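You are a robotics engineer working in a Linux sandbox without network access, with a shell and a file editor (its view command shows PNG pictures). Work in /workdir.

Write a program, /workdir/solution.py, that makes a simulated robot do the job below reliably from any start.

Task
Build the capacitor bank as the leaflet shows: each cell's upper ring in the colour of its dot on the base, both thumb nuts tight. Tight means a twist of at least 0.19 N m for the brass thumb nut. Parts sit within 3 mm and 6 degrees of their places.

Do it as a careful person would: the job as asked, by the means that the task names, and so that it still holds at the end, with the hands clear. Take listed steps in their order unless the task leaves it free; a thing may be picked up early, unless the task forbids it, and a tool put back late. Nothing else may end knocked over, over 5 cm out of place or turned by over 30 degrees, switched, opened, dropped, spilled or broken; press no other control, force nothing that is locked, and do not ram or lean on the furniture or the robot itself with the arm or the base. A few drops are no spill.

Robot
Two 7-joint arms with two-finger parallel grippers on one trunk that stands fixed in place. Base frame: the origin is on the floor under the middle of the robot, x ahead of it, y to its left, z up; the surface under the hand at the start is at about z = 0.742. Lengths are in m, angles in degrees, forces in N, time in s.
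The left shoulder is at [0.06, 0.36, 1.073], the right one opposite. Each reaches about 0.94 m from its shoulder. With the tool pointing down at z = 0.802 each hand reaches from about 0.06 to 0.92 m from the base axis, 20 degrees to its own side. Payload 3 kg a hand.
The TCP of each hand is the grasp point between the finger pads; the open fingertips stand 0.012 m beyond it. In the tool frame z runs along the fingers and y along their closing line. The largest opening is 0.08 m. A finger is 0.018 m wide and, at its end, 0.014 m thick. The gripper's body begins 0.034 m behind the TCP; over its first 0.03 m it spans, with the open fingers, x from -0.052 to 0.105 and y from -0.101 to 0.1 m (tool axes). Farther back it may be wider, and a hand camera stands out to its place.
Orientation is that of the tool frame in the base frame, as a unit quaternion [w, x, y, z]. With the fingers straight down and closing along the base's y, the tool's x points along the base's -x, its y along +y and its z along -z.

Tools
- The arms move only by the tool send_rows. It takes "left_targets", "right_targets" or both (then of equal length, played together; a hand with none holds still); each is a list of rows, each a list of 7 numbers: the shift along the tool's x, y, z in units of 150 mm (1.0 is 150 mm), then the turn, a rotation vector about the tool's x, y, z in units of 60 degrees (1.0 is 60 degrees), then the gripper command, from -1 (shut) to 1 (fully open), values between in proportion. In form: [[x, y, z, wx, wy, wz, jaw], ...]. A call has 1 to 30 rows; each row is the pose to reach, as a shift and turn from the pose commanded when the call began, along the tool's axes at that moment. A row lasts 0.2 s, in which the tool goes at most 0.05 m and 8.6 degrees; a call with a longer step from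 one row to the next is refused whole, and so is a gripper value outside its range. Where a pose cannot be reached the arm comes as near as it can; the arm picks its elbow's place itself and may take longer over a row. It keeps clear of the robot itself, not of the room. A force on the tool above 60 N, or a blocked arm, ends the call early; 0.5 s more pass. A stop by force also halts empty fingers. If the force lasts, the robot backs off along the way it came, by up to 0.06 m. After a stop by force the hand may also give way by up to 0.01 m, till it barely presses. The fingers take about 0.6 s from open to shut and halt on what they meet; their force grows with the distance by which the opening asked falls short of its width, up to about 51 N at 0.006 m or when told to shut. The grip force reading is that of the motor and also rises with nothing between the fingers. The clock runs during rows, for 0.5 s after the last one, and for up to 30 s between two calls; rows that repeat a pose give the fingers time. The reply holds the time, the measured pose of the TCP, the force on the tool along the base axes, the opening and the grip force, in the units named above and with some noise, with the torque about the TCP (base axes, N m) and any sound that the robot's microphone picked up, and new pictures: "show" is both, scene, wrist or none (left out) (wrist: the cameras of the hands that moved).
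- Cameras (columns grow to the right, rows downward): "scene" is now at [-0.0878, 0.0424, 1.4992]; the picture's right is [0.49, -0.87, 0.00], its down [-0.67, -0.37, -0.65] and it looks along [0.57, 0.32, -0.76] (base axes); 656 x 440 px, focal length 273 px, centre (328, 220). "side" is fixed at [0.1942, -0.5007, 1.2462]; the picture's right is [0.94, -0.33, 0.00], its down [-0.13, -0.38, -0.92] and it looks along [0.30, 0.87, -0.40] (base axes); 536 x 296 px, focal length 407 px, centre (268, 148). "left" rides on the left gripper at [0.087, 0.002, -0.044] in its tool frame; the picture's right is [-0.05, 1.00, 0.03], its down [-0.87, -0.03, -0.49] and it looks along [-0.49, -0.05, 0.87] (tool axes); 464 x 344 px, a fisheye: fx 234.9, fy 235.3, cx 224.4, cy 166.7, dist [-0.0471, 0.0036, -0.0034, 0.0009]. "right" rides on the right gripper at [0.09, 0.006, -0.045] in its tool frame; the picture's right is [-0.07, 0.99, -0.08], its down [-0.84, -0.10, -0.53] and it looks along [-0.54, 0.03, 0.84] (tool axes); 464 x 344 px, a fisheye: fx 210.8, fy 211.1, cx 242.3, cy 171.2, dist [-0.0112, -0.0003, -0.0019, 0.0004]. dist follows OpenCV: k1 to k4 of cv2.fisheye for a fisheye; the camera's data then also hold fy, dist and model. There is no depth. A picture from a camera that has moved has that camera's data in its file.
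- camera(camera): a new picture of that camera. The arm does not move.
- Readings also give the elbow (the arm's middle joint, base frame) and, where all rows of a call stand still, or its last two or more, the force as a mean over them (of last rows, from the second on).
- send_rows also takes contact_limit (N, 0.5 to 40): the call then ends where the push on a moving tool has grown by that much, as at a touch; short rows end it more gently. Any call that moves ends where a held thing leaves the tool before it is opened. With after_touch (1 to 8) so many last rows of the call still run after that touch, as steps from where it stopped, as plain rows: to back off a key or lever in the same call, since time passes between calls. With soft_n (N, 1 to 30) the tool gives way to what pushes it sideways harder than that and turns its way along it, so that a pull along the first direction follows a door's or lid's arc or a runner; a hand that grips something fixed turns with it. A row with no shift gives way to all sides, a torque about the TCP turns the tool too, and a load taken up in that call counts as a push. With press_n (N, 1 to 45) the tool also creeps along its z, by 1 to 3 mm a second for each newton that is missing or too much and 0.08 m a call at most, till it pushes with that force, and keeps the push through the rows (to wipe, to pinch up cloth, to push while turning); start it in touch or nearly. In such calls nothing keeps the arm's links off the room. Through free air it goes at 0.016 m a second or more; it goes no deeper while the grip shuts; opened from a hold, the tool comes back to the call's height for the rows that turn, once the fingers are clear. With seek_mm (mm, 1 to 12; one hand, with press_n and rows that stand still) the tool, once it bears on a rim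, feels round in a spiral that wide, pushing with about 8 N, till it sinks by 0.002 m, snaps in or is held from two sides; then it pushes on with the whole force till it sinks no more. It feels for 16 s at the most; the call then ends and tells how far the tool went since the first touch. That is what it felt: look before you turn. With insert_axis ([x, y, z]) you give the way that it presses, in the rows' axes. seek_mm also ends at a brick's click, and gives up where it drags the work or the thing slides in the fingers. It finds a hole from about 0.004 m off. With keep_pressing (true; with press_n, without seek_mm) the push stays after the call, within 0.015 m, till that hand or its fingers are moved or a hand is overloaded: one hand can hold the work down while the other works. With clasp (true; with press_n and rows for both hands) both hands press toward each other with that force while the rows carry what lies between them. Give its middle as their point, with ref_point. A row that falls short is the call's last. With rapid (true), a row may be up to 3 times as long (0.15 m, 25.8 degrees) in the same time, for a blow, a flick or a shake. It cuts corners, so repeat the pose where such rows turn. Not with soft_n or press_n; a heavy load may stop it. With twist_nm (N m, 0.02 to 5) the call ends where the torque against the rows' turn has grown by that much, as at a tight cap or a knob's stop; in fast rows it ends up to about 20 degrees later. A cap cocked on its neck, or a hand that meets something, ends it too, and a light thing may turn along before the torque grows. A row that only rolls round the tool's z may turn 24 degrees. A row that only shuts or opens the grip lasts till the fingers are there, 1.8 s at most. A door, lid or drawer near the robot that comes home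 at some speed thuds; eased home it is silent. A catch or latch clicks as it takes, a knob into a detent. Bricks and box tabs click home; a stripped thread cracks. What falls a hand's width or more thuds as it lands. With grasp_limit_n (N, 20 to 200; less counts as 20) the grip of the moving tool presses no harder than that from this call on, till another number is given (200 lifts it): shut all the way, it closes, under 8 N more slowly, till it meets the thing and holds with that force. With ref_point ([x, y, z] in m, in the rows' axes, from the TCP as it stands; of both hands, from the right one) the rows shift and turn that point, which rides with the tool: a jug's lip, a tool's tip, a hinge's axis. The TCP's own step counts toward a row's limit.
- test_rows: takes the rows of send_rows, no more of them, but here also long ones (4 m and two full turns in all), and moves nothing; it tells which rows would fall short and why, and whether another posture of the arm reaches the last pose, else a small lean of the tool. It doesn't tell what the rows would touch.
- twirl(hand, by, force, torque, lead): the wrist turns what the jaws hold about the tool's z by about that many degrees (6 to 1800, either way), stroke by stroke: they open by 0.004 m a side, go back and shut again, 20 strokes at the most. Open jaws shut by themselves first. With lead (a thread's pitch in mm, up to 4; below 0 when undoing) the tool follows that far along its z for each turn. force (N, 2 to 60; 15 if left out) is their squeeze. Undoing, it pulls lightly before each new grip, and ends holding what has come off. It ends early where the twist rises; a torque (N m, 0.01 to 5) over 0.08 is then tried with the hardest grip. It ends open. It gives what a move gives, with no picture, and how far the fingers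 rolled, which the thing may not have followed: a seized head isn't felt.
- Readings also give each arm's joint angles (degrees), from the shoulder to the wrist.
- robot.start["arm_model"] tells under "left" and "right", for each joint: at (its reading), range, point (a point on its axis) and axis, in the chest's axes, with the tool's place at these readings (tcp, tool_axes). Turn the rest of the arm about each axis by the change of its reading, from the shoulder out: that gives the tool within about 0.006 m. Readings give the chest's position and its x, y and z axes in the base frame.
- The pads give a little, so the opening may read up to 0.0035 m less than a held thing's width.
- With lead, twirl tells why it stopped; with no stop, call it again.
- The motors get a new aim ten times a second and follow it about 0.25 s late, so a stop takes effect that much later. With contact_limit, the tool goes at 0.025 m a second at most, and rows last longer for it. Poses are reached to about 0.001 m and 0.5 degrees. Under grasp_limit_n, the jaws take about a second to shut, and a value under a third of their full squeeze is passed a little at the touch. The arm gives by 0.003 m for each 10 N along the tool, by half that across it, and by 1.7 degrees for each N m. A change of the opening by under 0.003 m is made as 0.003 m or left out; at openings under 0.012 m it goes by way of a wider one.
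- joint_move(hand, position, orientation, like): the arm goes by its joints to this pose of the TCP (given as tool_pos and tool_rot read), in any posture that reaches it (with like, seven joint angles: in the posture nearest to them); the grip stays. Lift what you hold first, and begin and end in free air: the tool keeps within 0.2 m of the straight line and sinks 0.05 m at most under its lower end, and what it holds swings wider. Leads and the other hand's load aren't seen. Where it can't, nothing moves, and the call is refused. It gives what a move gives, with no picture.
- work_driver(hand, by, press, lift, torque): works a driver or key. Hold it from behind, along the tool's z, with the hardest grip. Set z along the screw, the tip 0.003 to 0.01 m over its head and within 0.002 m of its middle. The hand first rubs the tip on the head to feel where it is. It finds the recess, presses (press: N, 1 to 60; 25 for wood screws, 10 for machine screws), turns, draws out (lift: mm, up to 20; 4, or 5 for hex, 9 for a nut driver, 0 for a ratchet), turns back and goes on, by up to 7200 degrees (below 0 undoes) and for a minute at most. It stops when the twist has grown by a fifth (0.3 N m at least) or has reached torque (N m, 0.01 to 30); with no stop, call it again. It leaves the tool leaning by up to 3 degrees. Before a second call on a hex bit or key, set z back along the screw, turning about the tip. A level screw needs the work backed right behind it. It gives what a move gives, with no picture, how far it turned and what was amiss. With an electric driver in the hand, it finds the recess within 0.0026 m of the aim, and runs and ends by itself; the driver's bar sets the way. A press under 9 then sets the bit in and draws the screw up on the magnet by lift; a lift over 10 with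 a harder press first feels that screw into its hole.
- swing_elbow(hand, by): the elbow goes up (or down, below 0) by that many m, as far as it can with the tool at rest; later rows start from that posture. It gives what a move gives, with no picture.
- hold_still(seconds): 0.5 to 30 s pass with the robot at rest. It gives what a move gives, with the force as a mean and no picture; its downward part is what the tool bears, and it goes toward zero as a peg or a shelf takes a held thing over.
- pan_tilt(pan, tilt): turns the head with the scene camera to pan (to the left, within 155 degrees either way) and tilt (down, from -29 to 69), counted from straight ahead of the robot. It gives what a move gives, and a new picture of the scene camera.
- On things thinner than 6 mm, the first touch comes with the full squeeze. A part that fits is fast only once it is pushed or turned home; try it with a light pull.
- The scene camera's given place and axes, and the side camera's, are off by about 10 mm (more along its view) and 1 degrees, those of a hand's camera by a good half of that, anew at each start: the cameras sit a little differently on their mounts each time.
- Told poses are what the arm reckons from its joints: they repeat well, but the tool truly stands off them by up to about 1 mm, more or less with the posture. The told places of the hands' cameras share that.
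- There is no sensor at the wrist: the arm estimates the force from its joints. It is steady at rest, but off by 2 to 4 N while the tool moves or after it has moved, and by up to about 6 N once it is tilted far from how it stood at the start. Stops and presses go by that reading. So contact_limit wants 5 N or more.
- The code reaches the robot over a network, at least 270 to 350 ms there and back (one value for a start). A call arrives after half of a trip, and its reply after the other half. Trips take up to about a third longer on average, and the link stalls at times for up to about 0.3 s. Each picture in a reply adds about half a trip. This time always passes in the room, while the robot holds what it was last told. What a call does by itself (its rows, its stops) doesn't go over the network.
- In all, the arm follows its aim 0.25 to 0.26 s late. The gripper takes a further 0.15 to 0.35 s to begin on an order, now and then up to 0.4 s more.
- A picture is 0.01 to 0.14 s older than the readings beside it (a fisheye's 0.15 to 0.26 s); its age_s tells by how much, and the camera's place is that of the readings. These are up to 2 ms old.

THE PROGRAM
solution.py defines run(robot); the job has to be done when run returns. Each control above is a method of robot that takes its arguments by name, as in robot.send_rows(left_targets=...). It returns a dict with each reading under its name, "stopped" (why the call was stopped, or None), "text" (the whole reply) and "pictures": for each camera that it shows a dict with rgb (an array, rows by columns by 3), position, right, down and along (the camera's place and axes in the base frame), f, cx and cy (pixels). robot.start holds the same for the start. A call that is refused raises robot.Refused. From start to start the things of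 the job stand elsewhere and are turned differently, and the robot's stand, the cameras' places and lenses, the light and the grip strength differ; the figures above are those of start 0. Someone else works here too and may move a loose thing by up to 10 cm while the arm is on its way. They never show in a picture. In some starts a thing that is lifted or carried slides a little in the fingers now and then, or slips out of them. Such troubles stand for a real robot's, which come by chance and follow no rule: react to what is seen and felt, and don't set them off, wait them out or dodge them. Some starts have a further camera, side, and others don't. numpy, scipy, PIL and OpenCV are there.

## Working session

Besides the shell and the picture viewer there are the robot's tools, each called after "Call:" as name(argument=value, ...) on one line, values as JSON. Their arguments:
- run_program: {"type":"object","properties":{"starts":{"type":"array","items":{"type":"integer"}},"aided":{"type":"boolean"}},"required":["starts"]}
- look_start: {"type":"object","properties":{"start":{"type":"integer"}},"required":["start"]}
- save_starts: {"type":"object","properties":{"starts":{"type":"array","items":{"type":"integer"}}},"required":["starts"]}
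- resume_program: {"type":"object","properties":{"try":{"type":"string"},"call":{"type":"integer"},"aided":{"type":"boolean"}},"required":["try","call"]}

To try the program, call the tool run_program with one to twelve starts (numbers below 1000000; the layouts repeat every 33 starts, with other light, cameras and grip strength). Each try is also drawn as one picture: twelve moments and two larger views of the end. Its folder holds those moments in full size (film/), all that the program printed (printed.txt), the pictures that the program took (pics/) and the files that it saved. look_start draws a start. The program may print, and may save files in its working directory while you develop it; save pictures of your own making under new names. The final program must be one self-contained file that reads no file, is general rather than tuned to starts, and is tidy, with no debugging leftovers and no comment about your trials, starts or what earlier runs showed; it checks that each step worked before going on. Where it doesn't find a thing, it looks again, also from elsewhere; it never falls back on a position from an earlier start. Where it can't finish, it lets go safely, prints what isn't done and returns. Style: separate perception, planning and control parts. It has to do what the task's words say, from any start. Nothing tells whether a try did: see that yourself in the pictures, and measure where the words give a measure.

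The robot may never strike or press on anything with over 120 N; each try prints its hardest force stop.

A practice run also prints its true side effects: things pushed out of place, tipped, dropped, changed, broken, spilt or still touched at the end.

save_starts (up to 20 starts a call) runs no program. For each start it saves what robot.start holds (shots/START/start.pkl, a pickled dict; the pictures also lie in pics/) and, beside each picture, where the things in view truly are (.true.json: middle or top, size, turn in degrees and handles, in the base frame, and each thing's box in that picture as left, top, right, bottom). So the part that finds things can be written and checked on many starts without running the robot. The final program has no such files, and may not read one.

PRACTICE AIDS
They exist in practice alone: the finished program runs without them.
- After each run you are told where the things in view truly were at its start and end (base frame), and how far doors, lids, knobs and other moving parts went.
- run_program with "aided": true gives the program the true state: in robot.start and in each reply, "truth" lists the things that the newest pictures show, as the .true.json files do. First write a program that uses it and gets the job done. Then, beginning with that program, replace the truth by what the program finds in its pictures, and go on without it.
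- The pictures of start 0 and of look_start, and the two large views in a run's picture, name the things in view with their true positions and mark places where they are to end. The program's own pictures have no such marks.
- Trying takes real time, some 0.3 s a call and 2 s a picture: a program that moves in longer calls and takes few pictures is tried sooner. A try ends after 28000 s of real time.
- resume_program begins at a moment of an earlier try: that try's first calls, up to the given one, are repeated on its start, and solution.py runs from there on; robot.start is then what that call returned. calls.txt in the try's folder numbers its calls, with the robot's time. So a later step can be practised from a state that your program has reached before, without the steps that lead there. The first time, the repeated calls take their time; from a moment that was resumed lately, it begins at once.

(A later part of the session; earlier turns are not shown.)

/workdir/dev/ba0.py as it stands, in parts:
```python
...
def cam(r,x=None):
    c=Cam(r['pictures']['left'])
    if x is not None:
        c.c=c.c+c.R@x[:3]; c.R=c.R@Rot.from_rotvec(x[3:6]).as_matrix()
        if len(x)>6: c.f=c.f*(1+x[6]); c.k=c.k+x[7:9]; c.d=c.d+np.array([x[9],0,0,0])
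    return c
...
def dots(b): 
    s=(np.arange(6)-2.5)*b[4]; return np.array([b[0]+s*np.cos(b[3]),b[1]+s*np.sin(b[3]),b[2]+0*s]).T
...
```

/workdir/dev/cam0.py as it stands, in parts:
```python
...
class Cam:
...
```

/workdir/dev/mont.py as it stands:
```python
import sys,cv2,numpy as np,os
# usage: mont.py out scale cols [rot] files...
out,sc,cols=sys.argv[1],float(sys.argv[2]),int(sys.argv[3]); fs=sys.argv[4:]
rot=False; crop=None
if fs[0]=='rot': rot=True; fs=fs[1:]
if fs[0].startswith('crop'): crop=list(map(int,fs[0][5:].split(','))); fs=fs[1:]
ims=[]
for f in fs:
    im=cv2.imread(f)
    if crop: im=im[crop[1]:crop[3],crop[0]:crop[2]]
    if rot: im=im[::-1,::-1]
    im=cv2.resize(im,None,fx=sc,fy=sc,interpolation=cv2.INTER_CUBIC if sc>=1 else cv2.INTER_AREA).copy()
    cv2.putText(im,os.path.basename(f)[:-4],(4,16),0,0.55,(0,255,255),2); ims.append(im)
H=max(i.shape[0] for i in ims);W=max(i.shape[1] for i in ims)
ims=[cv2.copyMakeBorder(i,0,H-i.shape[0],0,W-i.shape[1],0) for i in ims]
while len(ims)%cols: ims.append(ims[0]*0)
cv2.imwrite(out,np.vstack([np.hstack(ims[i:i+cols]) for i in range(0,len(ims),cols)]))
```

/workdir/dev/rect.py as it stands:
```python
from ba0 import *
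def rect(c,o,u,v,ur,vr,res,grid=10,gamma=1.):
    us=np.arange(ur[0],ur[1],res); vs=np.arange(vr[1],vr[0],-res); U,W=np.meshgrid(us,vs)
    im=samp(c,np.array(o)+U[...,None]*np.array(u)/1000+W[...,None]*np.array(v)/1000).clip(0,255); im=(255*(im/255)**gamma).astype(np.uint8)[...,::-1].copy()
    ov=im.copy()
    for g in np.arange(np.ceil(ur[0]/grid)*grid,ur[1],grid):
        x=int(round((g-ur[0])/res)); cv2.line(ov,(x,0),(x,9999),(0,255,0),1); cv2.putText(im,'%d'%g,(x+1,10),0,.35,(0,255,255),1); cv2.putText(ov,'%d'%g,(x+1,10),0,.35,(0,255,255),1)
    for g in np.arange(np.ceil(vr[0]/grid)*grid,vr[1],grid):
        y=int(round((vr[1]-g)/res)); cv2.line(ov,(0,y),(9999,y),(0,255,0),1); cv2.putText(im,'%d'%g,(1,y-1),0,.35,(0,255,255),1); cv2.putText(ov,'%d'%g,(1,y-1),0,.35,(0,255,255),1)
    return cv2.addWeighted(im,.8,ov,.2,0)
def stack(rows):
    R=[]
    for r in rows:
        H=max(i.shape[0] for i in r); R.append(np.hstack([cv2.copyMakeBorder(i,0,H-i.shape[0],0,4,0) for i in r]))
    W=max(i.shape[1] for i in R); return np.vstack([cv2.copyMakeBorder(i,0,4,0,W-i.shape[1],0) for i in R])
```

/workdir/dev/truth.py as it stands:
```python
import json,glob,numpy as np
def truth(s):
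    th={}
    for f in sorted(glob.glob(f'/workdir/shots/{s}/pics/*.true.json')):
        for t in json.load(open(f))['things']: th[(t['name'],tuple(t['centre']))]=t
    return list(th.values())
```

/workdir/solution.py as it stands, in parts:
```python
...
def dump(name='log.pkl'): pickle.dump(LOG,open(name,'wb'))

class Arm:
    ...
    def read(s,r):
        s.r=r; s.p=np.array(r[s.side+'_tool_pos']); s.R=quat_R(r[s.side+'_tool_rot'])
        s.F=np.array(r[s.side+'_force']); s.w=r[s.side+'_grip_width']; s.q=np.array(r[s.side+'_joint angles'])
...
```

View /workdir/v/a.png

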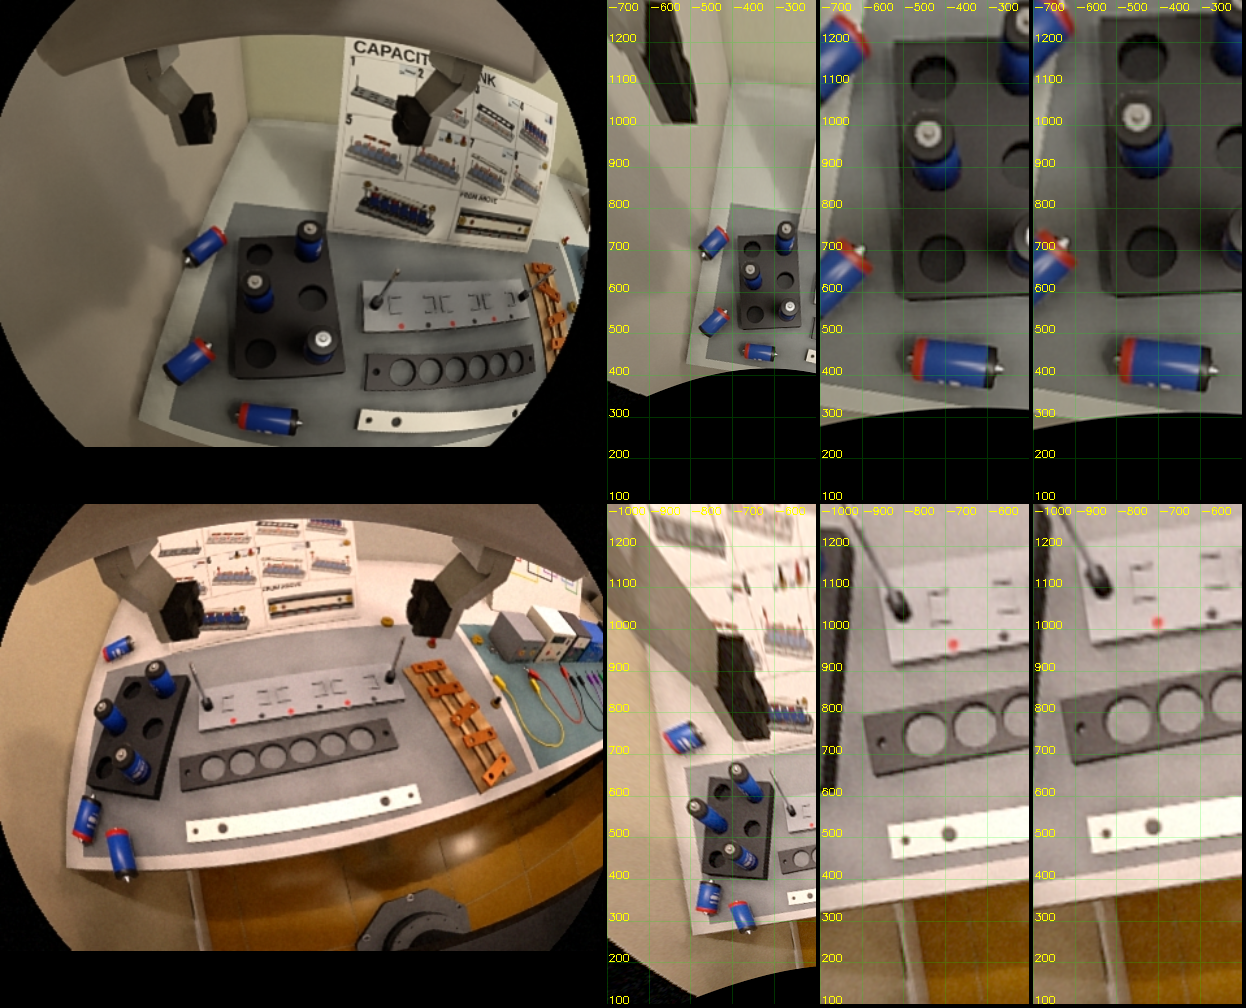

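```bash
cd /workdir
cat > src/a_head.py <<'E'
"""Builds the capacitor bank of the leaflet with a two-armed robot.

Parts of this file: geometry and the kit's shapes, perception (hand cameras), planning (reach,
clearance, grasps), control (one arm's moves) and the job (the leaflet's steps, each one checked).
Lengths are in m and angles in degrees, except for joint vectors, which are in radians.
"""
import itertools
from dataclasses import dataclass, field

import cv2
import numpy as np
from scipy import ndimage
from scipy.optimize import least_squares
from scipy.spatial.transform import Rotation

# ======================================================================================
# Geometry
# ======================================================================================

MM = 0.001
X, Y, Z = np.eye(3)
TOOL_DOWN = np.diag([-1.0, 1.0, -1.0])
inverse = np.linalg.inv
length = np.linalg.norm


class Trouble(Exception):
    """A step did not work out."""


def unit(v):
    return v / (length(v, axis=-1, keepdims=True) + 1e-12)


def turn(axis, degrees):
    return Rotation.from_rotvec(np.radians(degrees) * np.asarray(axis, float)).as_matrix()


def pose(position=(0, 0, 0), rotation=np.eye(3)):
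    result = np.eye(4)
    result[:3, :3], result[:3, 3] = rotation, position
    return result


def shifted(frame, offset):
    return pose(offset) @ frame


def carry(frame, points):
    """Points given in a frame (or in each of a stack of frames), in that frame's parent."""
    points = np.asarray(points, float)
    if frame.ndim == 2:
        return points @ frame[:3, :3].T + frame[:3, 3]
    return points @ frame[:, :3, :3].transpose(0, 2, 1) + frame[:, None, :3, 3]


def heading(v):
    return np.degrees(np.arctan2(v[1], v[0]))


def angle_between(a, b):
    return np.degrees(np.arccos(np.clip(np.sum(unit(a) * unit(b), axis=-1), -1, 1)))


def rotation_vector(rotation):
    return Rotation.from_matrix(rotation).as_rotvec(degrees=True)


def blend(a, b, share):
    """The pose that lies a share of the straight way from a to b."""
    swing = turn(rotation_vector(b[:3, :3] @ a[:3, :3].T), share)
    return pose(a[:3, 3] + share * (b[:3, 3] - a[:3, 3]), swing @ a[:3, :3])


def tool_rotation(yaw, pitch=0.0, roll=0.0):
    """Fingers down, the camera facing along yaw; pitch swings the fingers that way too."""
    return turn(Z, yaw) @ turn(Y, -pitch) @ turn(X, roll) @ TOOL_DOWN


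def lattice(*axes):
    return np.stack(np.meshgrid(*axes, indexing="ij"), axis=-1)


E
cat > src/c_view.py <<'E'
# ======================================================================================
# Perception: cameras
# ======================================================================================

class View:
    """A picture of a hand's fisheye camera, with the place from which it was taken."""

    def __init__(self, picture, eye, opening):
        axes = np.array([picture[k] for k in ("right", "down", "along")], float).T
        self.told = pose(picture["position"], Rotation.from_matrix(axes).as_matrix())
        self.eye, self.opening = eye, opening
        self.rgb = self.balanced(picture["rgb"].astype(np.float32))

    @staticmethod
    def balanced(rgb):
        """Takes the colour cast out: most of what lies under the camera is grey or white."""
        pixels = rgb[:230:3, 70:-70:3].reshape(-1, 3)
        pixels = pixels[(pixels.min(1) > 25) & (pixels.max(1) < 245)]
        if len(pixels) < 100:
            return rgb
        tint = np.log(pixels) - np.log(pixels).mean(1, keepdims=True)
        cast = np.median(tint, axis=0)
        for width in (0.2, 0.1):
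            cast = np.average(tint, 0, np.exp(-((tint - cast) ** 2).sum(1) / width ** 2) + 1e-9)
        return rgb * np.exp(-cast).astype(np.float32)

    @property
    def frame(self):
        return self.told @ self.eye.correction

    @property
    def tool(self):
        return self.told @ inverse(self.eye.told_mount)

    def project(self, points):
        return self.eye.project(carry(inverse(self.frame), points))

    def colours_at(self, pixels):
        pixels = np.asarray(pixels, np.float32)
        flat = pixels.reshape(-1, pixels.shape[-2], 2)
        return cv2.remap(self.rgb, flat, None, cv2.INTER_LINEAR).reshape(*pixels.shape[:-1], 3)

    def colours(self, points):
        return self.colours_at(self.project(points))

    def shows(self, points):
        """Which points lie in the picture and are not hidden by the hand itself."""
        return self.eye.shows(carry(inverse(self.tool), points), self.opening)

    def on_level(self, pixels, height):
        rays, place = self.eye.rays(pixels) @ self.frame[:3, :3].T, self.frame[:3, 3]
        return place + rays * ((height - place[2]) / np.minimum(rays[..., 2:], -1e-3))


class Eye:
    """A hand camera's lens and its mount on the tool, which calibrate() corrects."""

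    def __init__(self, picture, tool):
        self.focal = np.array([picture["f"], picture["fy"]])
        self.centre = np.array([picture["cx"], picture["cy"]])
        self.bend = np.r_[np.asarray(picture["dist"])[::-1], 1.0]
        self.size = np.array(picture["rgb"].shape[1::-1])
        self.correction = np.eye(4)
        self.told_mount = inverse(tool) @ View(picture, self, MAX_OPENING).told
        self.calibrated = False

    @property
    def mount(self):
        return self.told_mount @ self.correction

    def project(self, points):
        radius = length(points[..., :2], axis=-1, keepdims=True) + 1e-12
        angle = np.minimum(np.arctan2(radius, points[..., 2:]), 1.5)
        return points[..., :2] / radius * angle * np.polyval(self.bend, angle ** 2) * self.focal + self.centre

    def rays(self, pixels):
        flat = (np.asarray(pixels, float) - self.centre) / self.focal
        angle = radius = length(flat, axis=-1, keepdims=True) + 1e-12
        for _ in range(8):
            angle = radius / np.polyval(self.bend, angle ** 2)
        return np.concatenate([flat / radius * np.sin(angle), np.cos(angle)], axis=-1)

    def shows(self, points, opening):
        """Which points, given in the tool's frame, can be seen past the palm and the fingers."""
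        local = carry(inverse(self.mount), points)
        pixels = self.project(local)
        seen = ((pixels > 4) & (pixels < self.size - 5)).all(-1) & (angle_between(local, Z) < 59)
        place = self.mount[:3, 3]
        reach = points - place + 1e-12
        for low, high in sight_blockers(opening):
            a, b = (low - place) / reach, (high - place) / reach
            enter, leave = np.minimum(a, b).max(-1), np.maximum(a, b).min(-1)
            seen &= ~((enter < leave) & (enter < 1) & (leave > 0))
        return seen


def level_map(view, frame, x_range, y_range, step):
    """The picture redrawn on the x-y plane of a frame: the grid's points and their colours."""
    points = carry(frame, lattice(np.arange(*x_range, step), np.arange(*y_range, step), [0.0])[:, :, 0])
    return points, view.colours(points)


def peaks(score, size, least, count):
    """Indices of the highest local maxima, best first."""
    found = np.argwhere((score == ndimage.maximum_filter(score, size)) & (score > least))
    return found[np.argsort(-score[tuple(found.T)])][:count]


# ======================================================================================
# Perception: the base's dots, and the calibration of the cameras on them
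# ======================================================================================

def spot_strength(image, radius):
    """How far each pixel stands out over all of a ring around it."""
    image = cv2.GaussianBlur(image, (0, 0), radius / 5)
    ring = np.rint(radius * np.array([turn(Z, a)[:2, 0] for a in range(0, 360, 45)])).astype(int)
    return np.min([image - np.roll(image, offset, (0, 1)) for offset in ring], axis=0)


def find_dot_row(view, centre, reach):
    """The six dots near a point, from the red end to the black end, or None."""
    points, colours = level_map(view, pose(centre), (-reach, reach), (-reach, reach), MM)
    logs = np.log(colours + 8)
    red, dark = spot_strength(logs[..., 0] - logs[..., 1], 6), spot_strength(-logs[..., 0], 6)
    reds = peaks(red, 9, 0.1, 40)
    red, dark = ndimage.maximum_filter(red, 5), ndimage.maximum_filter(dark, 5)
    best, row = 0.07, None
    for first, fifth in itertools.permutations(reds, 2):
        cells = np.rint(first + (fifth - first) * np.arange(6)[:, None] / 4).astype(int)
        if 0.8 < length(fifth - first) * MM / (4 * PITCH) < 1.22 and 0 <= cells.min() and cells.max() < len(red):
            score = np.sort(np.r_[red[tuple(cells[::2].T)], dark[tuple(cells[1::2].T)]])[:2].mean()
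            if score > best:
                best, row = score, points[tuple(cells.T)]
    return row


def centre_of_dot(view, point):
    """The pixel at the middle of the dot near a point, or NaN if no whole dot is there."""
    for reach in (7.5 * MM, 6.2 * MM, 6.0 * MM):
        step = reach / 20
        points, colours = level_map(view, pose(point), (-reach, reach), (-reach, reach), step)
        green, radius = colours[..., 1], length(points - point, axis=-1)
        ground = np.percentile(green[(radius < reach) & (radius > 0.85 * reach)], 65)
        depth = ground - np.percentile(green[radius < reach], 15)
        if depth < 0.12 * ground or depth < 5:
            return np.full(2, np.nan)
        weight = np.clip(((ground - green) / depth - 0.35) / 0.3, 0, 1) * (radius < reach)
        point = np.average(points.reshape(-1, 3), 0, weight.ravel())
    spread = 2 * np.sqrt(np.linalg.eigvalsh(np.cov(points.reshape(-1, 3)[:, :2].T, aweights=weight.ravel())))
    whole = 0.8 * DOT_RADIUS < spread[0] and spread[1] < 1.2 * DOT_RADIUS and spread[1] < 1.15 * spread[0]
    return view.project(point) if whole and view.shows(point) else np.full(2, np.nan)


def base_frame(values):
    return pose(values[:3], turn(Z, values[3]))


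def base_values(row):
    """Place, heading and scale of the base that has this row of dots."""
    scale, yaw = length(row[5] - row[0]) / (5 * PITCH), heading(row[5] - row[0])
    return np.r_[row.mean(0) - scale * DOTS[0, 1] * turn(Z, yaw)[:, 1], yaw, scale]


def dot_pixels(eye, tools, values):
    """Where the dots appear from each tool pose; values: the base's five, then the mount's six."""
    cameras = tools @ eye.told_mount @ pose(values[5:8], turn(values[8:], 1))
    return eye.project(carry(inverse(cameras), carry(base_frame(values), values[4] * DOTS)))


CALIBRATION_SPREAD = np.array([0.1, 0.1, 0.05, 20, 0.2, 0.01, 0.01, 0.02, 1.5, 1.5, 1.5])


def most_telling(eye, tools, base, count):
    """Indices of those tool poses from which the dots pin the camera's mount down best."""
    values = np.r_[base, np.zeros(6)]
    slopes = np.stack([dot_pixels(eye, tools, values + step) - dot_pixels(eye, tools, values)
                       for step in np.diag(CALIBRATION_SPREAD) * 1e-4], axis=-1).reshape(len(tools), 12, 11) * 1e4
    noise = 0.1 ** 2 * np.eye(12) + 0.15 ** 2 * np.kron(np.ones((6, 6)), np.eye(2))
    gains = slopes.transpose(0, 2, 1) @ inverse(noise) @ slopes
    matter = (CALIBRATION_SPREAD * [0, 0, 1, 0.002, 0.15, 1, 1, 1, 0.002, 0.002, 0.002]) ** 2
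    known, chosen = np.eye(11), []
    for _ in range(min(count, len(tools))):
        doubt = np.einsum("nii,i->n", inverse(known + gains), matter)
        doubt[chosen] = np.inf
        chosen.append(int(np.argmin(doubt)))
        known = known + gains[chosen[-1]]
    return chosen


def calibrate(eye, views, base, base_known):
    """Corrects the camera's mount from views of the dots. Returns the base's values, or None."""
    rows = [(view, find_dot_row(view, base[:3], 0.2)) for view in views]
    rows = [(view, row) for view, row in rows if row is not None]
    if len(rows) < 6:
        return None
    seen = np.array([[centre_of_dot(view, point) for point in row] for view, row in rows])
    tools, guess = np.array([view.tool for view, _ in rows]), np.r_[base, np.zeros(6)]
    spread = CALIBRATION_SPREAD.copy()
    if base_known:
        spread[2], spread[4] = MM, 0.001

    def misfit(values):
        return np.r_[np.nan_to_num(dot_pixels(eye, tools, values) - seen).ravel(), 0.15 * (values - guess) / spread]

    values = least_squares(misfit, guess, x_scale=spread).x
    values = least_squares(misfit, values, x_scale=spread, loss="cauchy", f_scale=0.3).x
    agreeing = length(dot_pixels(eye, tools, values) - seen, axis=-1) < 0.6
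    if (agreeing.sum(1) >= 3).sum() < max(6, len(rows) - 1):
        return None
    eye.correction, eye.calibrated = pose(values[5:8], turn(values[8:], 1)), True
    return values[:5]


E
cat > src/b_shapes.py <<'E'
# ======================================================================================
# The kit and the hand
# ======================================================================================
# The kit's sizes are nominal; its one common scale is measured on the base. The base's frame lies
# on its top face between the rods, with x from the red end to the black end and the dots at -y.

PITCH = 42 * MM
SEATS = (np.arange(6) - 2.5) * PITCH
DOTS = np.array([[x, -31.3 * MM, 0.0] for x in SEATS])
DOT_RADIUS = 4.3 * MM
BASE_HEIGHT = 14 * MM

MAX_OPENING = 80 * MM
FINGERTIP = 12 * MM


def mirrored(low, high):
    """A box of one finger and its twin on the other."""
    return [(np.array(low), np.array(high)),
            (np.array([low[0], -high[1], low[2]]), np.array([high[0], -low[1], high[2]]))]


def finger_boxes(opening):
    """The fingers as boxes (lowest and highest corner) in the tool's frame."""
    boxes = []
    for half_x, y0, y1, z0, z1 in ((9, 0, 14, -6, 12), (9, 8, 20, -16, -6), (10, 12, 27, -35, -16)):
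        boxes += mirrored([-half_x * MM, opening / 2 + y0 * MM, z0 * MM], [half_x * MM, opening / 2 + y1 * MM, z1 * MM])
    return boxes


def sight_blockers(opening):
    palm = (np.array([-24, -105, -110]) * MM, np.array([24, 105, -33]) * MM)
    return [palm] + [(low - 1.5 * MM, high + 1.5 * MM) for low, high in finger_boxes(opening)]


def box_balls(low, high, rounding, spacing):
    """Balls (x, y, z, radius) that line a box with rounded edges."""
    low, high = np.asarray(low) + rounding, np.asarray(high) - rounding
    grid = lattice(*[np.linspace(a, b, int(np.ceil((b - a) / spacing)) + 1) for a, b in zip(low, high)])
    outside = np.ones(grid.shape[:3], bool)
    outside[1:-1, 1:-1, 1:-1] = False
    return np.c_[grid[outside], np.full(outside.sum(), rounding)]


def chain_balls(start, end, radius, count):
    return np.c_[np.linspace(start, end, count), np.full(count, radius)]


def moved_balls(frame, balls):
    return np.c_[carry(frame, balls[:, :3]), balls[:, 3]]


def hand_balls(opening, camera_mount):
    """The whole hand in the tool's frame: fingers, palm, rear box, camera on its bracket, wrist."""
    camera = moved_balls(camera_mount, box_balls([-15, -15, -34], [15, 15, -4], 2, 7) * MM)
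    return np.vstack([box_balls(low, high, 0.0, 6 * MM) for low, high in finger_boxes(opening)] + [
        box_balls([-21, -102, -104], [21, 102, -34], 8, 10) * MM,
        box_balls([-30, -40, -104], [30, 40, -44], 12, 14) * MM,
        box_balls([-52, -18, -83], [-26, 18, -42], 1, 7) * MM,
        camera, chain_balls(camera[:, :3].mean(0), [0.025, 0, -0.097], 7 * MM, 9),
        chain_balls([0, 0, -140], [0, 0, -200], 48, 4) * MM,
        chain_balls([0, -50, -118], [0, -98, -112], 14, 4) * MM,
        chain_balls([0, 50, -118], [0, 98, -112], 14, 4) * MM,
        chain_balls([-30, 30, -135], [-50, 50, -133], 24, 3) * MM,
        chain_balls([0, 45, -135], [0, 75, -133], 24, 3) * MM])


E
cat > src/f_kin.py <<'E'
# ======================================================================================
# Planning: reach and clearance
# ======================================================================================

class Kinematics:
    """One arm's joints. All methods take stacks of joint vectors or poses."""

    def __init__(self, model, chest):
        self.rest = np.radians(model["at"])
        self.low, self.high = np.radians(np.array(model["range"]) + [2, -2]).T
        self.low[3] = np.radians(28)  # the stretched elbow
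        self.points, self.axes = np.array(model["point"]) + chest, unit(np.array(model["axis"]))
        self.tool = pose(np.array(model["tcp"]) + chest, Rotation.from_matrix(np.array(model["tool_axes"]).T).as_matrix())
        self.shoulder, self.sense = self.points[0], np.sign(self.axes[0, 2])

    def forward(self, joints):
        """The tool's poses, and a point and the direction of each joint's axis."""
        frames, points, axes = np.tile(np.eye(4), (len(joints), 1, 1)), [], []
        for point, axis, change in zip(self.points, self.axes, (joints - self.rest).T[:, :, None, None]):
            points.append(frames[:, :3, :3] @ point + frames[:, :3, 3])
            axes.append(frames[:, :3, :3] @ axis)
            cross = np.cross(np.eye(3), axis)
            frames[:, :3, :3] = frames[:, :3, :3] @ (np.eye(3) + np.sin(change) * cross + (1 - np.cos(change)) * (cross @ cross))
            frames[:, :3, 3] = points[-1] - frames[:, :3, :3] @ point
        return frames @ self.tool, np.stack(points, 1), np.stack(axes, 1)

    def plain_posture(self, tools):
        """Elbow up, the arm pointing at the tool and the wrist turned to suit it."""
        bearing = np.arctan2(*(tools[:, :2, 3] - self.shoulder[:2]).T[::-1])
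        upright = tools[:, :3, :3] @ TOOL_DOWN
        yaw = np.arctan2(upright[:, 1, 0] - upright[:, 0, 1], upright[:, 0, 0] + upright[:, 1, 1])
        middle = (self.low[6] + self.high[6]) / 2
        joints = np.tile(np.radians([0, 30, 0, 110, 0, 40, 0]), (len(tools), 1))
        joints[:, 0] = self.sense * bearing
        joints[:, 6] = (self.sense * (bearing - yaw) - middle + np.pi) % (2 * np.pi) - np.pi + middle
        return joints

    def solve(self, tools, seed=None, rounds=60):
        """Joint vectors for the tool poses, and which of them reach their pose."""
        joints = self.plain_posture(tools) if seed is None else np.broadcast_to(seed, (len(tools), 7))
        joints, busy = np.clip(joints, self.low, self.high), np.arange(len(tools))
        for _ in range(rounds):
            now, points, axes = self.forward(joints[busy])
            swing = Rotation.from_matrix(tools[busy, :3, :3] @ now[:, :3, :3].transpose(0, 2, 1)).as_rotvec()
            error = np.c_[tools[busy, :3, 3] - now[:, :3, 3], 0.3 * swing]
            slopes = np.concatenate([np.cross(axes, now[:, None, :3, 3] - points), 0.3 * axes], axis=2)
            room = np.minimum(joints[busy] - self.low, self.high - joints[busy])
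            eased = slopes * np.clip(room / 0.35, 0.05, 1)[..., None]
            step = (eased @ np.linalg.solve(slopes.transpose(0, 2, 1) @ eased + 1e-5 * np.eye(6), error[..., None]))[..., 0]
            step /= np.maximum(1, np.abs(step).max(1, keepdims=True) / 0.25)
            joints[busy] = np.clip(joints[busy] + step, self.low, self.high)
            busy = busy[length(error, axis=1) > 0.2 * MM]
            if not len(busy):
                break
        return joints, ~np.isin(np.arange(len(tools)), busy)

    def spare(self, joints):
        """Degrees left to the nearest joint limit."""
        return np.degrees(np.minimum(joints - self.low, self.high - joints).min(-1))

    def link_balls(self, joints):
        """The arm from elbow to wrist as balls: their centres for each joint vector, and radii."""
        tools, points, axes = self.forward(joints)
        elbow, wrist, head, along = points[:, 3], points[:, 5], points[:, 6], tools[:, :3, 2]
        head = head + along * np.sum((wrist - head) * along, axis=1, keepdims=True)
        forearm = wrist + axes[:, 4] * np.sum((elbow - wrist) * axes[:, 4], axis=1, keepdims=True)
        bulge = 0.075 * axes[:, 5]
        balls = [(head - 0.035 * along, 0.05), (head, 0.05), (wrist, 0.058), (wrist - 0.04 * axes[:, 5], 0.058),
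                 (elbow + 0.05 * axes[:, 3], 0.07), (elbow - 0.05 * axes[:, 3], 0.07), (points[:, 2], 0.07)]
        balls += [(wrist + share * (forearm - wrist), 0.062) for share in (0.55, 0.7, 0.85)]
        balls += [(wrist + share * (forearm - wrist) - bulge, 0.055) for share in (0, 0.15, 0.3)]
        return np.stack([centre for centre, _ in balls], 1), np.array([radius for _, radius in balls])


@dataclass
class Solid:
    """An obstacle: a box, or a cylinder about its frame's z, with half sizes along the frame's axes."""
    frame: np.ndarray
    half: tuple
    round: bool = False

    def distance(self, points):
        local = np.abs((points - self.frame[:3, 3]) @ self.frame[:3, :3])
        if self.round:
            beyond = np.stack([np.hypot(local[..., 0], local[..., 1]) - self.half[0], local[..., 2] - self.half[2]], -1)
        else:
            beyond = local - self.half
        return length(np.maximum(beyond, 0), axis=-1) + np.minimum(beyond.max(-1), 0)


AMPLE = 0.04


def ball_clearance(solids, centres, radii):
    """For each set of balls, its least distance to the solids, capped at AMPLE."""
    least = np.full(len(centres), AMPLE)
    for solid in solids:
        least = np.minimum(least, (solid.distance(centres) - radii).min(1))
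    return least


def clearance(solids, frames, balls):
    """The least distance to the solids of a body made of balls, at each of a stack of poses."""
    least = np.full(len(frames), AMPLE)
    _, groups = np.unique(np.floor(balls[:, :3] / 0.04), axis=0, return_inverse=True)
    clusters = [balls[groups.ravel() == k] for k in range(groups.max() + 1)]
    middles = np.array([cluster[:, :3].mean(0) for cluster in clusters])
    radii = np.array([(length(c[:, :3] - m, axis=1) + c[:, 3]).max() for c, m in zip(clusters, middles)])
    middles = carry(frames, middles)
    for solid in solids:
        bounds = solid.distance(middles) - radii
        for k in np.flatnonzero((bounds < least[:, None]).any(0)):
            near = np.flatnonzero((bounds[:, k] < least) & (least > -5 * MM))
            if len(near):
                exact = solid.distance(carry(frames[near], clusters[k][:, :3])) - clusters[k][:, 3]
                least[near] = np.minimum(least[near], exact.min(1))
    return least


E
cat > dev/rec.py <<'E'

# ---- dev recorder ----
import pickle as _pk, contextlib as _cl, time as _time, sys as _sys, traceback as _tb
np.set_printoptions(suppress=True, precision=4, linewidth=200)
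LOG = []
class _Rec:
    def __init__(s, robot): s._r = robot; s.start = robot.start; s.Refused = robot.Refused; LOG.append(('start', {}, robot.start))
    def __getattr__(s, name):
        f = getattr(s._r, name)
        def call(**kw):
            try: r = f(**kw)
            except s.Refused as e:
                LOG.append((name, kw, {'refused': str(e)})); print(f'   [{len(LOG)-1}] {name} REFUSED {e}'); raise
            LOG.append((name, kw, r))
            if r.get('stopped') and 'as was asked' not in r['stopped']: print(f'   [{len(LOG)-1}] {name} STOP {r["stopped"]}')
            for k in r:
                if 'sound' in k or 'heard' in k or 'microphone' in k: print(f'   [{len(LOG)-1}] {k}: {r[k]}')
            return r
        return call
_run = run
def run(robot):
    try:
        with open('out.txt', 'w') as f, _cl.redirect_stdout(f):
            try: _run(_Rec(robot))
            except Exception: _tb.print_exc(file=f)
            print('cpu', round(_time.process_time(), 1))
    finally: _pk.dump(LOG, open('log.pkl', 'wb'))
    print(''.join(open('out.txt').readlines()[-2:])[-250:])
E
cat > dev/survey0.py <<'E'
def tool_of(r,side):
    return pose(r[side+'_tool_pos'],Rotation.from_quat(np.roll(r[side+'_tool_rot'],-1)).as_matrix())
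def run(robot):
    st=robot.start; chest=np.array(st['chest position'])
    K={s:Kinematics(st['arm_model'][s],chest) for s in('left','right')}
    E={s:Eye(st['pictures'][s],tool_of(st,s)) for s in K}
    Q={s:np.radians(st[s+'_joint angles']) for s in K}; Q0=dict(Q)
    def go(s,T,q=None):
        if q is None:
            q,ok=K[s].solve(T[None]); q=q[0]
            if not ok[0]: print('unreachable'); return False
        try: r=robot.joint_move(hand=s,position=T[:3,3].tolist(),orientation=np.roll(Rotation.from_matrix(T[:3,:3]).as_quat(),1).tolist(),like=np.degrees(q).tolist())
        except robot.Refused: return False
        Q[s]=np.radians(r[s+'_joint angles']); return True
    def snap(s):
        robot.hold_still(seconds=.5)
        return View(robot.camera(camera=s)['pictures'][s],E[s],.08)
    sc=st['pictures']['scene']; aim=sc['position']+sc['along']*(.756-sc['position'][2])/sc['along'][2]
    go('right',pose([.40,-.48,1.12],tool_rotation(-20)))
    go('left',pose([min(aim[0]+.03,.66),aim[1],1.06],tool_rotation(0,-10)))
    row=find_dot_row(snap('left'),aim,.4); base=base_values(row); print('aim',aim,'base',base)
    for s in K:
        B=base_frame(base); k=K[s]; eye=E[s]
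        solids=[Solid(B@pose([0,0,-.38]),(1,.3,.5)),Solid(B@pose([0,.11,0],turn(X,-25))@pose([0,.5,0]),(1,.5,.38)),Solid(B@pose([-.78,0,0]),(.5,.25,1))]
        balls=hand_balls(.08,eye.mount); dots=carry(B,base[4]*DOTS); rng=np.random.default_rng(0)
        T=np.array([pose(dots.mean(0)+rng.uniform([-.2,-.2,.14],[.2,.2,.28]),tool_rotation(heading(dots.mean(0)-k.shoulder)+rng.uniform(-110,110),rng.uniform(-35,25),rng.uniform(-25,25))) for _ in range(4000)])
        wide=np.vstack([dots+d for d in .018*np.array([X,-X,Y,-Y])])
        T=T[eye.shows(carry(inverse(T),wide),.08).all(1)]
        T=T[angle_between((T@eye.mount)[:,None,:3,3]-dots,Z).max(1)<55][:900]
        q,ok=k.solve(T); ok&=(k.spare(q)>6)&(abs(q[:,2])<.7); T,q=T[ok],q[ok]
        ok=clearance(solids,T,balls)>.02; T,q=T[ok],q[ok]
        ch=most_telling(eye,T,base,8); ch.sort(key=lambda i:q[i,6]); print(s,len(T))
        views=[]
        for i in ch:
            path=k.forward(np.linspace(Q[s],q[i],12))[0]; c=clearance(solids,path,balls).min()
            if c<.005:
                print('via',c); t=blend(path[0],path[-1],.5); t=shifted(path[6],[-.03,0,.06]); qq,ok=k.solve(t[None],(Q[s]+q[i])/2); go(s,t,qq[0])
            if go(s,T[i],q[i]): views.append(snap(s))
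        b=calibrate(eye,views,base,s=='right'); print('cal',s,b,eye.correction[:3,3]*1000,rotation_vector(eye.correction[:3,:3]))
        if b is not None and s=='left': base=b
        B=base_frame(base)
        for x,y in ([(0,-.12),(0,.04),(-.2,.04),(-.2,-.12)] if s=='left' else [(.25,-.12),(.25,.04),(.42,.04),(.42,-.12)]):
            p=carry(B,[x,y,.28]); d=p-k.shoulder; p[:2]-=d[:2]*(1-np.clip(length(d[:2]),.33,.76)/length(d[:2]))
            if go(s,pose(p,tool_rotation(base[3]+90,-10 if y<0 else 0))): snap(s)
        if s=='left':
            go(s,pose(k.shoulder+turn(Z,base[3]+90-10)@[.3,0,.08],tool_rotation(base[3]+90+80,-10)))
        else: go('right',pose([.40,-.48,1.12],tool_rotation(-20)))
    robot.camera(camera='scene')
E
cat > dev/build.py <<'E'
import sys,glob
parts=sorted(glob.glob('/workdir/src/*.py'))+['/workdir/dev/'+a+'.py' for a in sys.argv[1:]]
open('/workdir/solution.py','w').write(''.join(open(p).read() for p in parts).rstrip('\n')+'\n')
open('/workdir/dev/sol.py','w').write(''.join(open(p).read() for p in sorted(glob.glob('/workdir/src/*.py'))))
E
python3 dev/build.py survey0 rec; cd dev; python3 - <<'E'
# draw the collision model over real pictures
from sol import *
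import pickle
from cam0 import Cam
from rect import cam,stack
L=pickle.load(open('/workdir/runs/007_start4/log.pkl','rb')); st=L[0][1]
def tool_of(r,side): return pose(r[side+'_tool_pos'],Rotation.from_quat(np.roll(r[side+'_tool_rot'],-1)).as_matrix())
K={s:Kinematics(st['arm_model'][s],np.array(st['chest position'])) for s in('left','right')}; eye=Eye(st['pictures']['left'],tool_of(st,'left'))
eye.correction=pose(np.array([3.4356,-2.7531,-14.7006])/1000,turn([-0.4053,-0.1867,0.1993],1)); print(eye.mount)
H=[(L[i-1][1],r) for i,(t,r) in enumerate(L) if t=='hand']; ims=[]
def draw(c,l,sides):
    im=cv2.resize(c.rgb[...,::-1],None,fx=1.4,fy=1.4)
    for s in sides:
        b=moved_balls(tool_of(l,s),hand_balls(l[s+'_grip_width'],eye.told_mount)); C,r=K[s].link_balls(np.radians(l[s+'_joint angles'])[None]); b=np.vstack([b,np.c_[C[0],r]])
        m=np.zeros(im.shape[:2],np.uint8)
        for p in b:
            uv=(c.project(p[:3])+.5)*1.4; cv2.circle(m,tuple((uv*16).astype(int)),int(16*1.4*c.f[0]*max(p[3],.001)/length(p[:3]-c.c)),255,-1,shift=4)
        m=cv2.morphologyEx(m,cv2.MORPH_CLOSE,np.ones((7,7))); cv2.drawContours(im,cv2.findContours(m,cv2.RETR_EXTERNAL,1)[0],-1,(0,255,0),1)
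    return im
for k in (0,1,2,5,8):
    l,r=H[k]; ims.append(draw(cam({'pictures':{'left':r['pictures']['right']}},np.array([0.0045,0.0006,0.0001,-0.0001,-0.0052,0.0034])),l,['left'])[::-1,::-1][:,:520])
ims.append(draw(Cam(st['pictures']['scene']),st,['left','right'])[:400,100:800])
cv2.imwrite('../v/a.png',stack([ims[:3],ims[3:]]))
E
```

```text
[[-0.0053 -0.7763 -0.6304  0.1003]
 [ 1.     -0.0077  0.001   0.0089]
 [-0.0056 -0.6304  0.7763 -0.0544]
 [ 0.      0.      0.      1.    ]]
```

View /workdir/v/a.png

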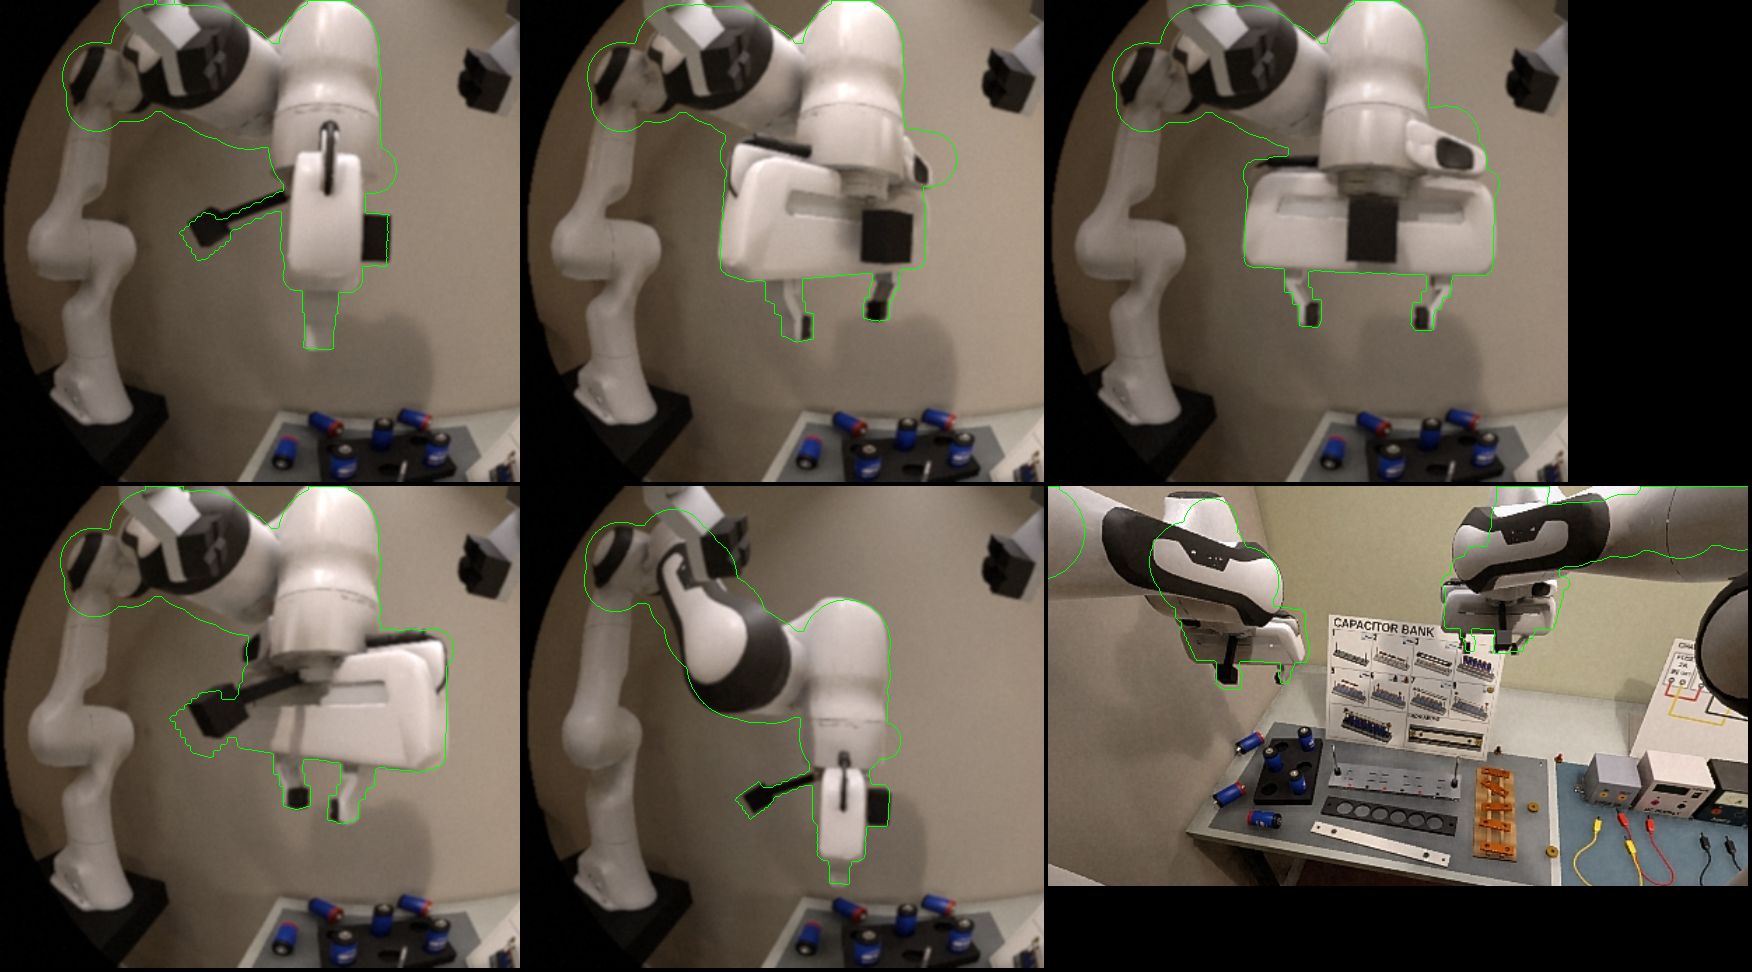

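```bash
cd /workdir; python3 - <<'E'
p='src/b_shapes.py'; s=open(p).read()
s=s.replace("def hand_balls(opening, camera_mount):","def hand_balls(opening):")
s=s.replace("camera = moved_balls(camera_mount, box_balls([-15, -15, -34], [15, 15, -4], 2, 7) * MM)","camera = moved_balls(pose([0.096, 0, -0.064], turn(Y, -34)), box_balls([-15, -18, -15], [15, 18, 15], 2, 7) * MM)")
s=s.replace("""        chain_balls([-30, 30, -135], [-50, 50, -133], 24, 3) * MM,
        chain_balls([0, 45, -135], [0, 75, -133], 24, 3) * MM])""","""        chain_balls([0, -72, -134], [0, 72, -134], 24, 9) * MM])""")
s=s.replace("""        chain_balls([0, -50, -118], [0, -98, -112], 14, 4) * MM,
        chain_balls([0, 50, -118], [0, 98, -112], 14, 4) * MM,
""","""        chain_balls([0, -98, -113], [0, 98, -113], 13, 14) * MM,
""")
open(p,'w').write(s)
p='src/f_kin.py'; s=open(p).read()
s=s.replace("bulge = 0.075 * axes[:, 5]","bulge = 0.075 * self.sense * axes[:, 5]").replace("(wrist - 0.04 * axes[:, 5], 0.058)","(wrist + bulge / 2, 0.058)").replace("(forearm - wrist) - bulge, 0.055) for share in (0, 0.15, 0.3)]","(forearm - wrist) + (1 - share) * bulge, 0.055) for share in (0, 0.14, 0.28, 0.42)]")
open(p,'w').write(s)
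E
sed -i 's/hand_balls(.08,eye.mount)/hand_balls(.08)/' dev/survey0.py; python3 dev/build.py survey0 rec
```

```text
(no output)
```

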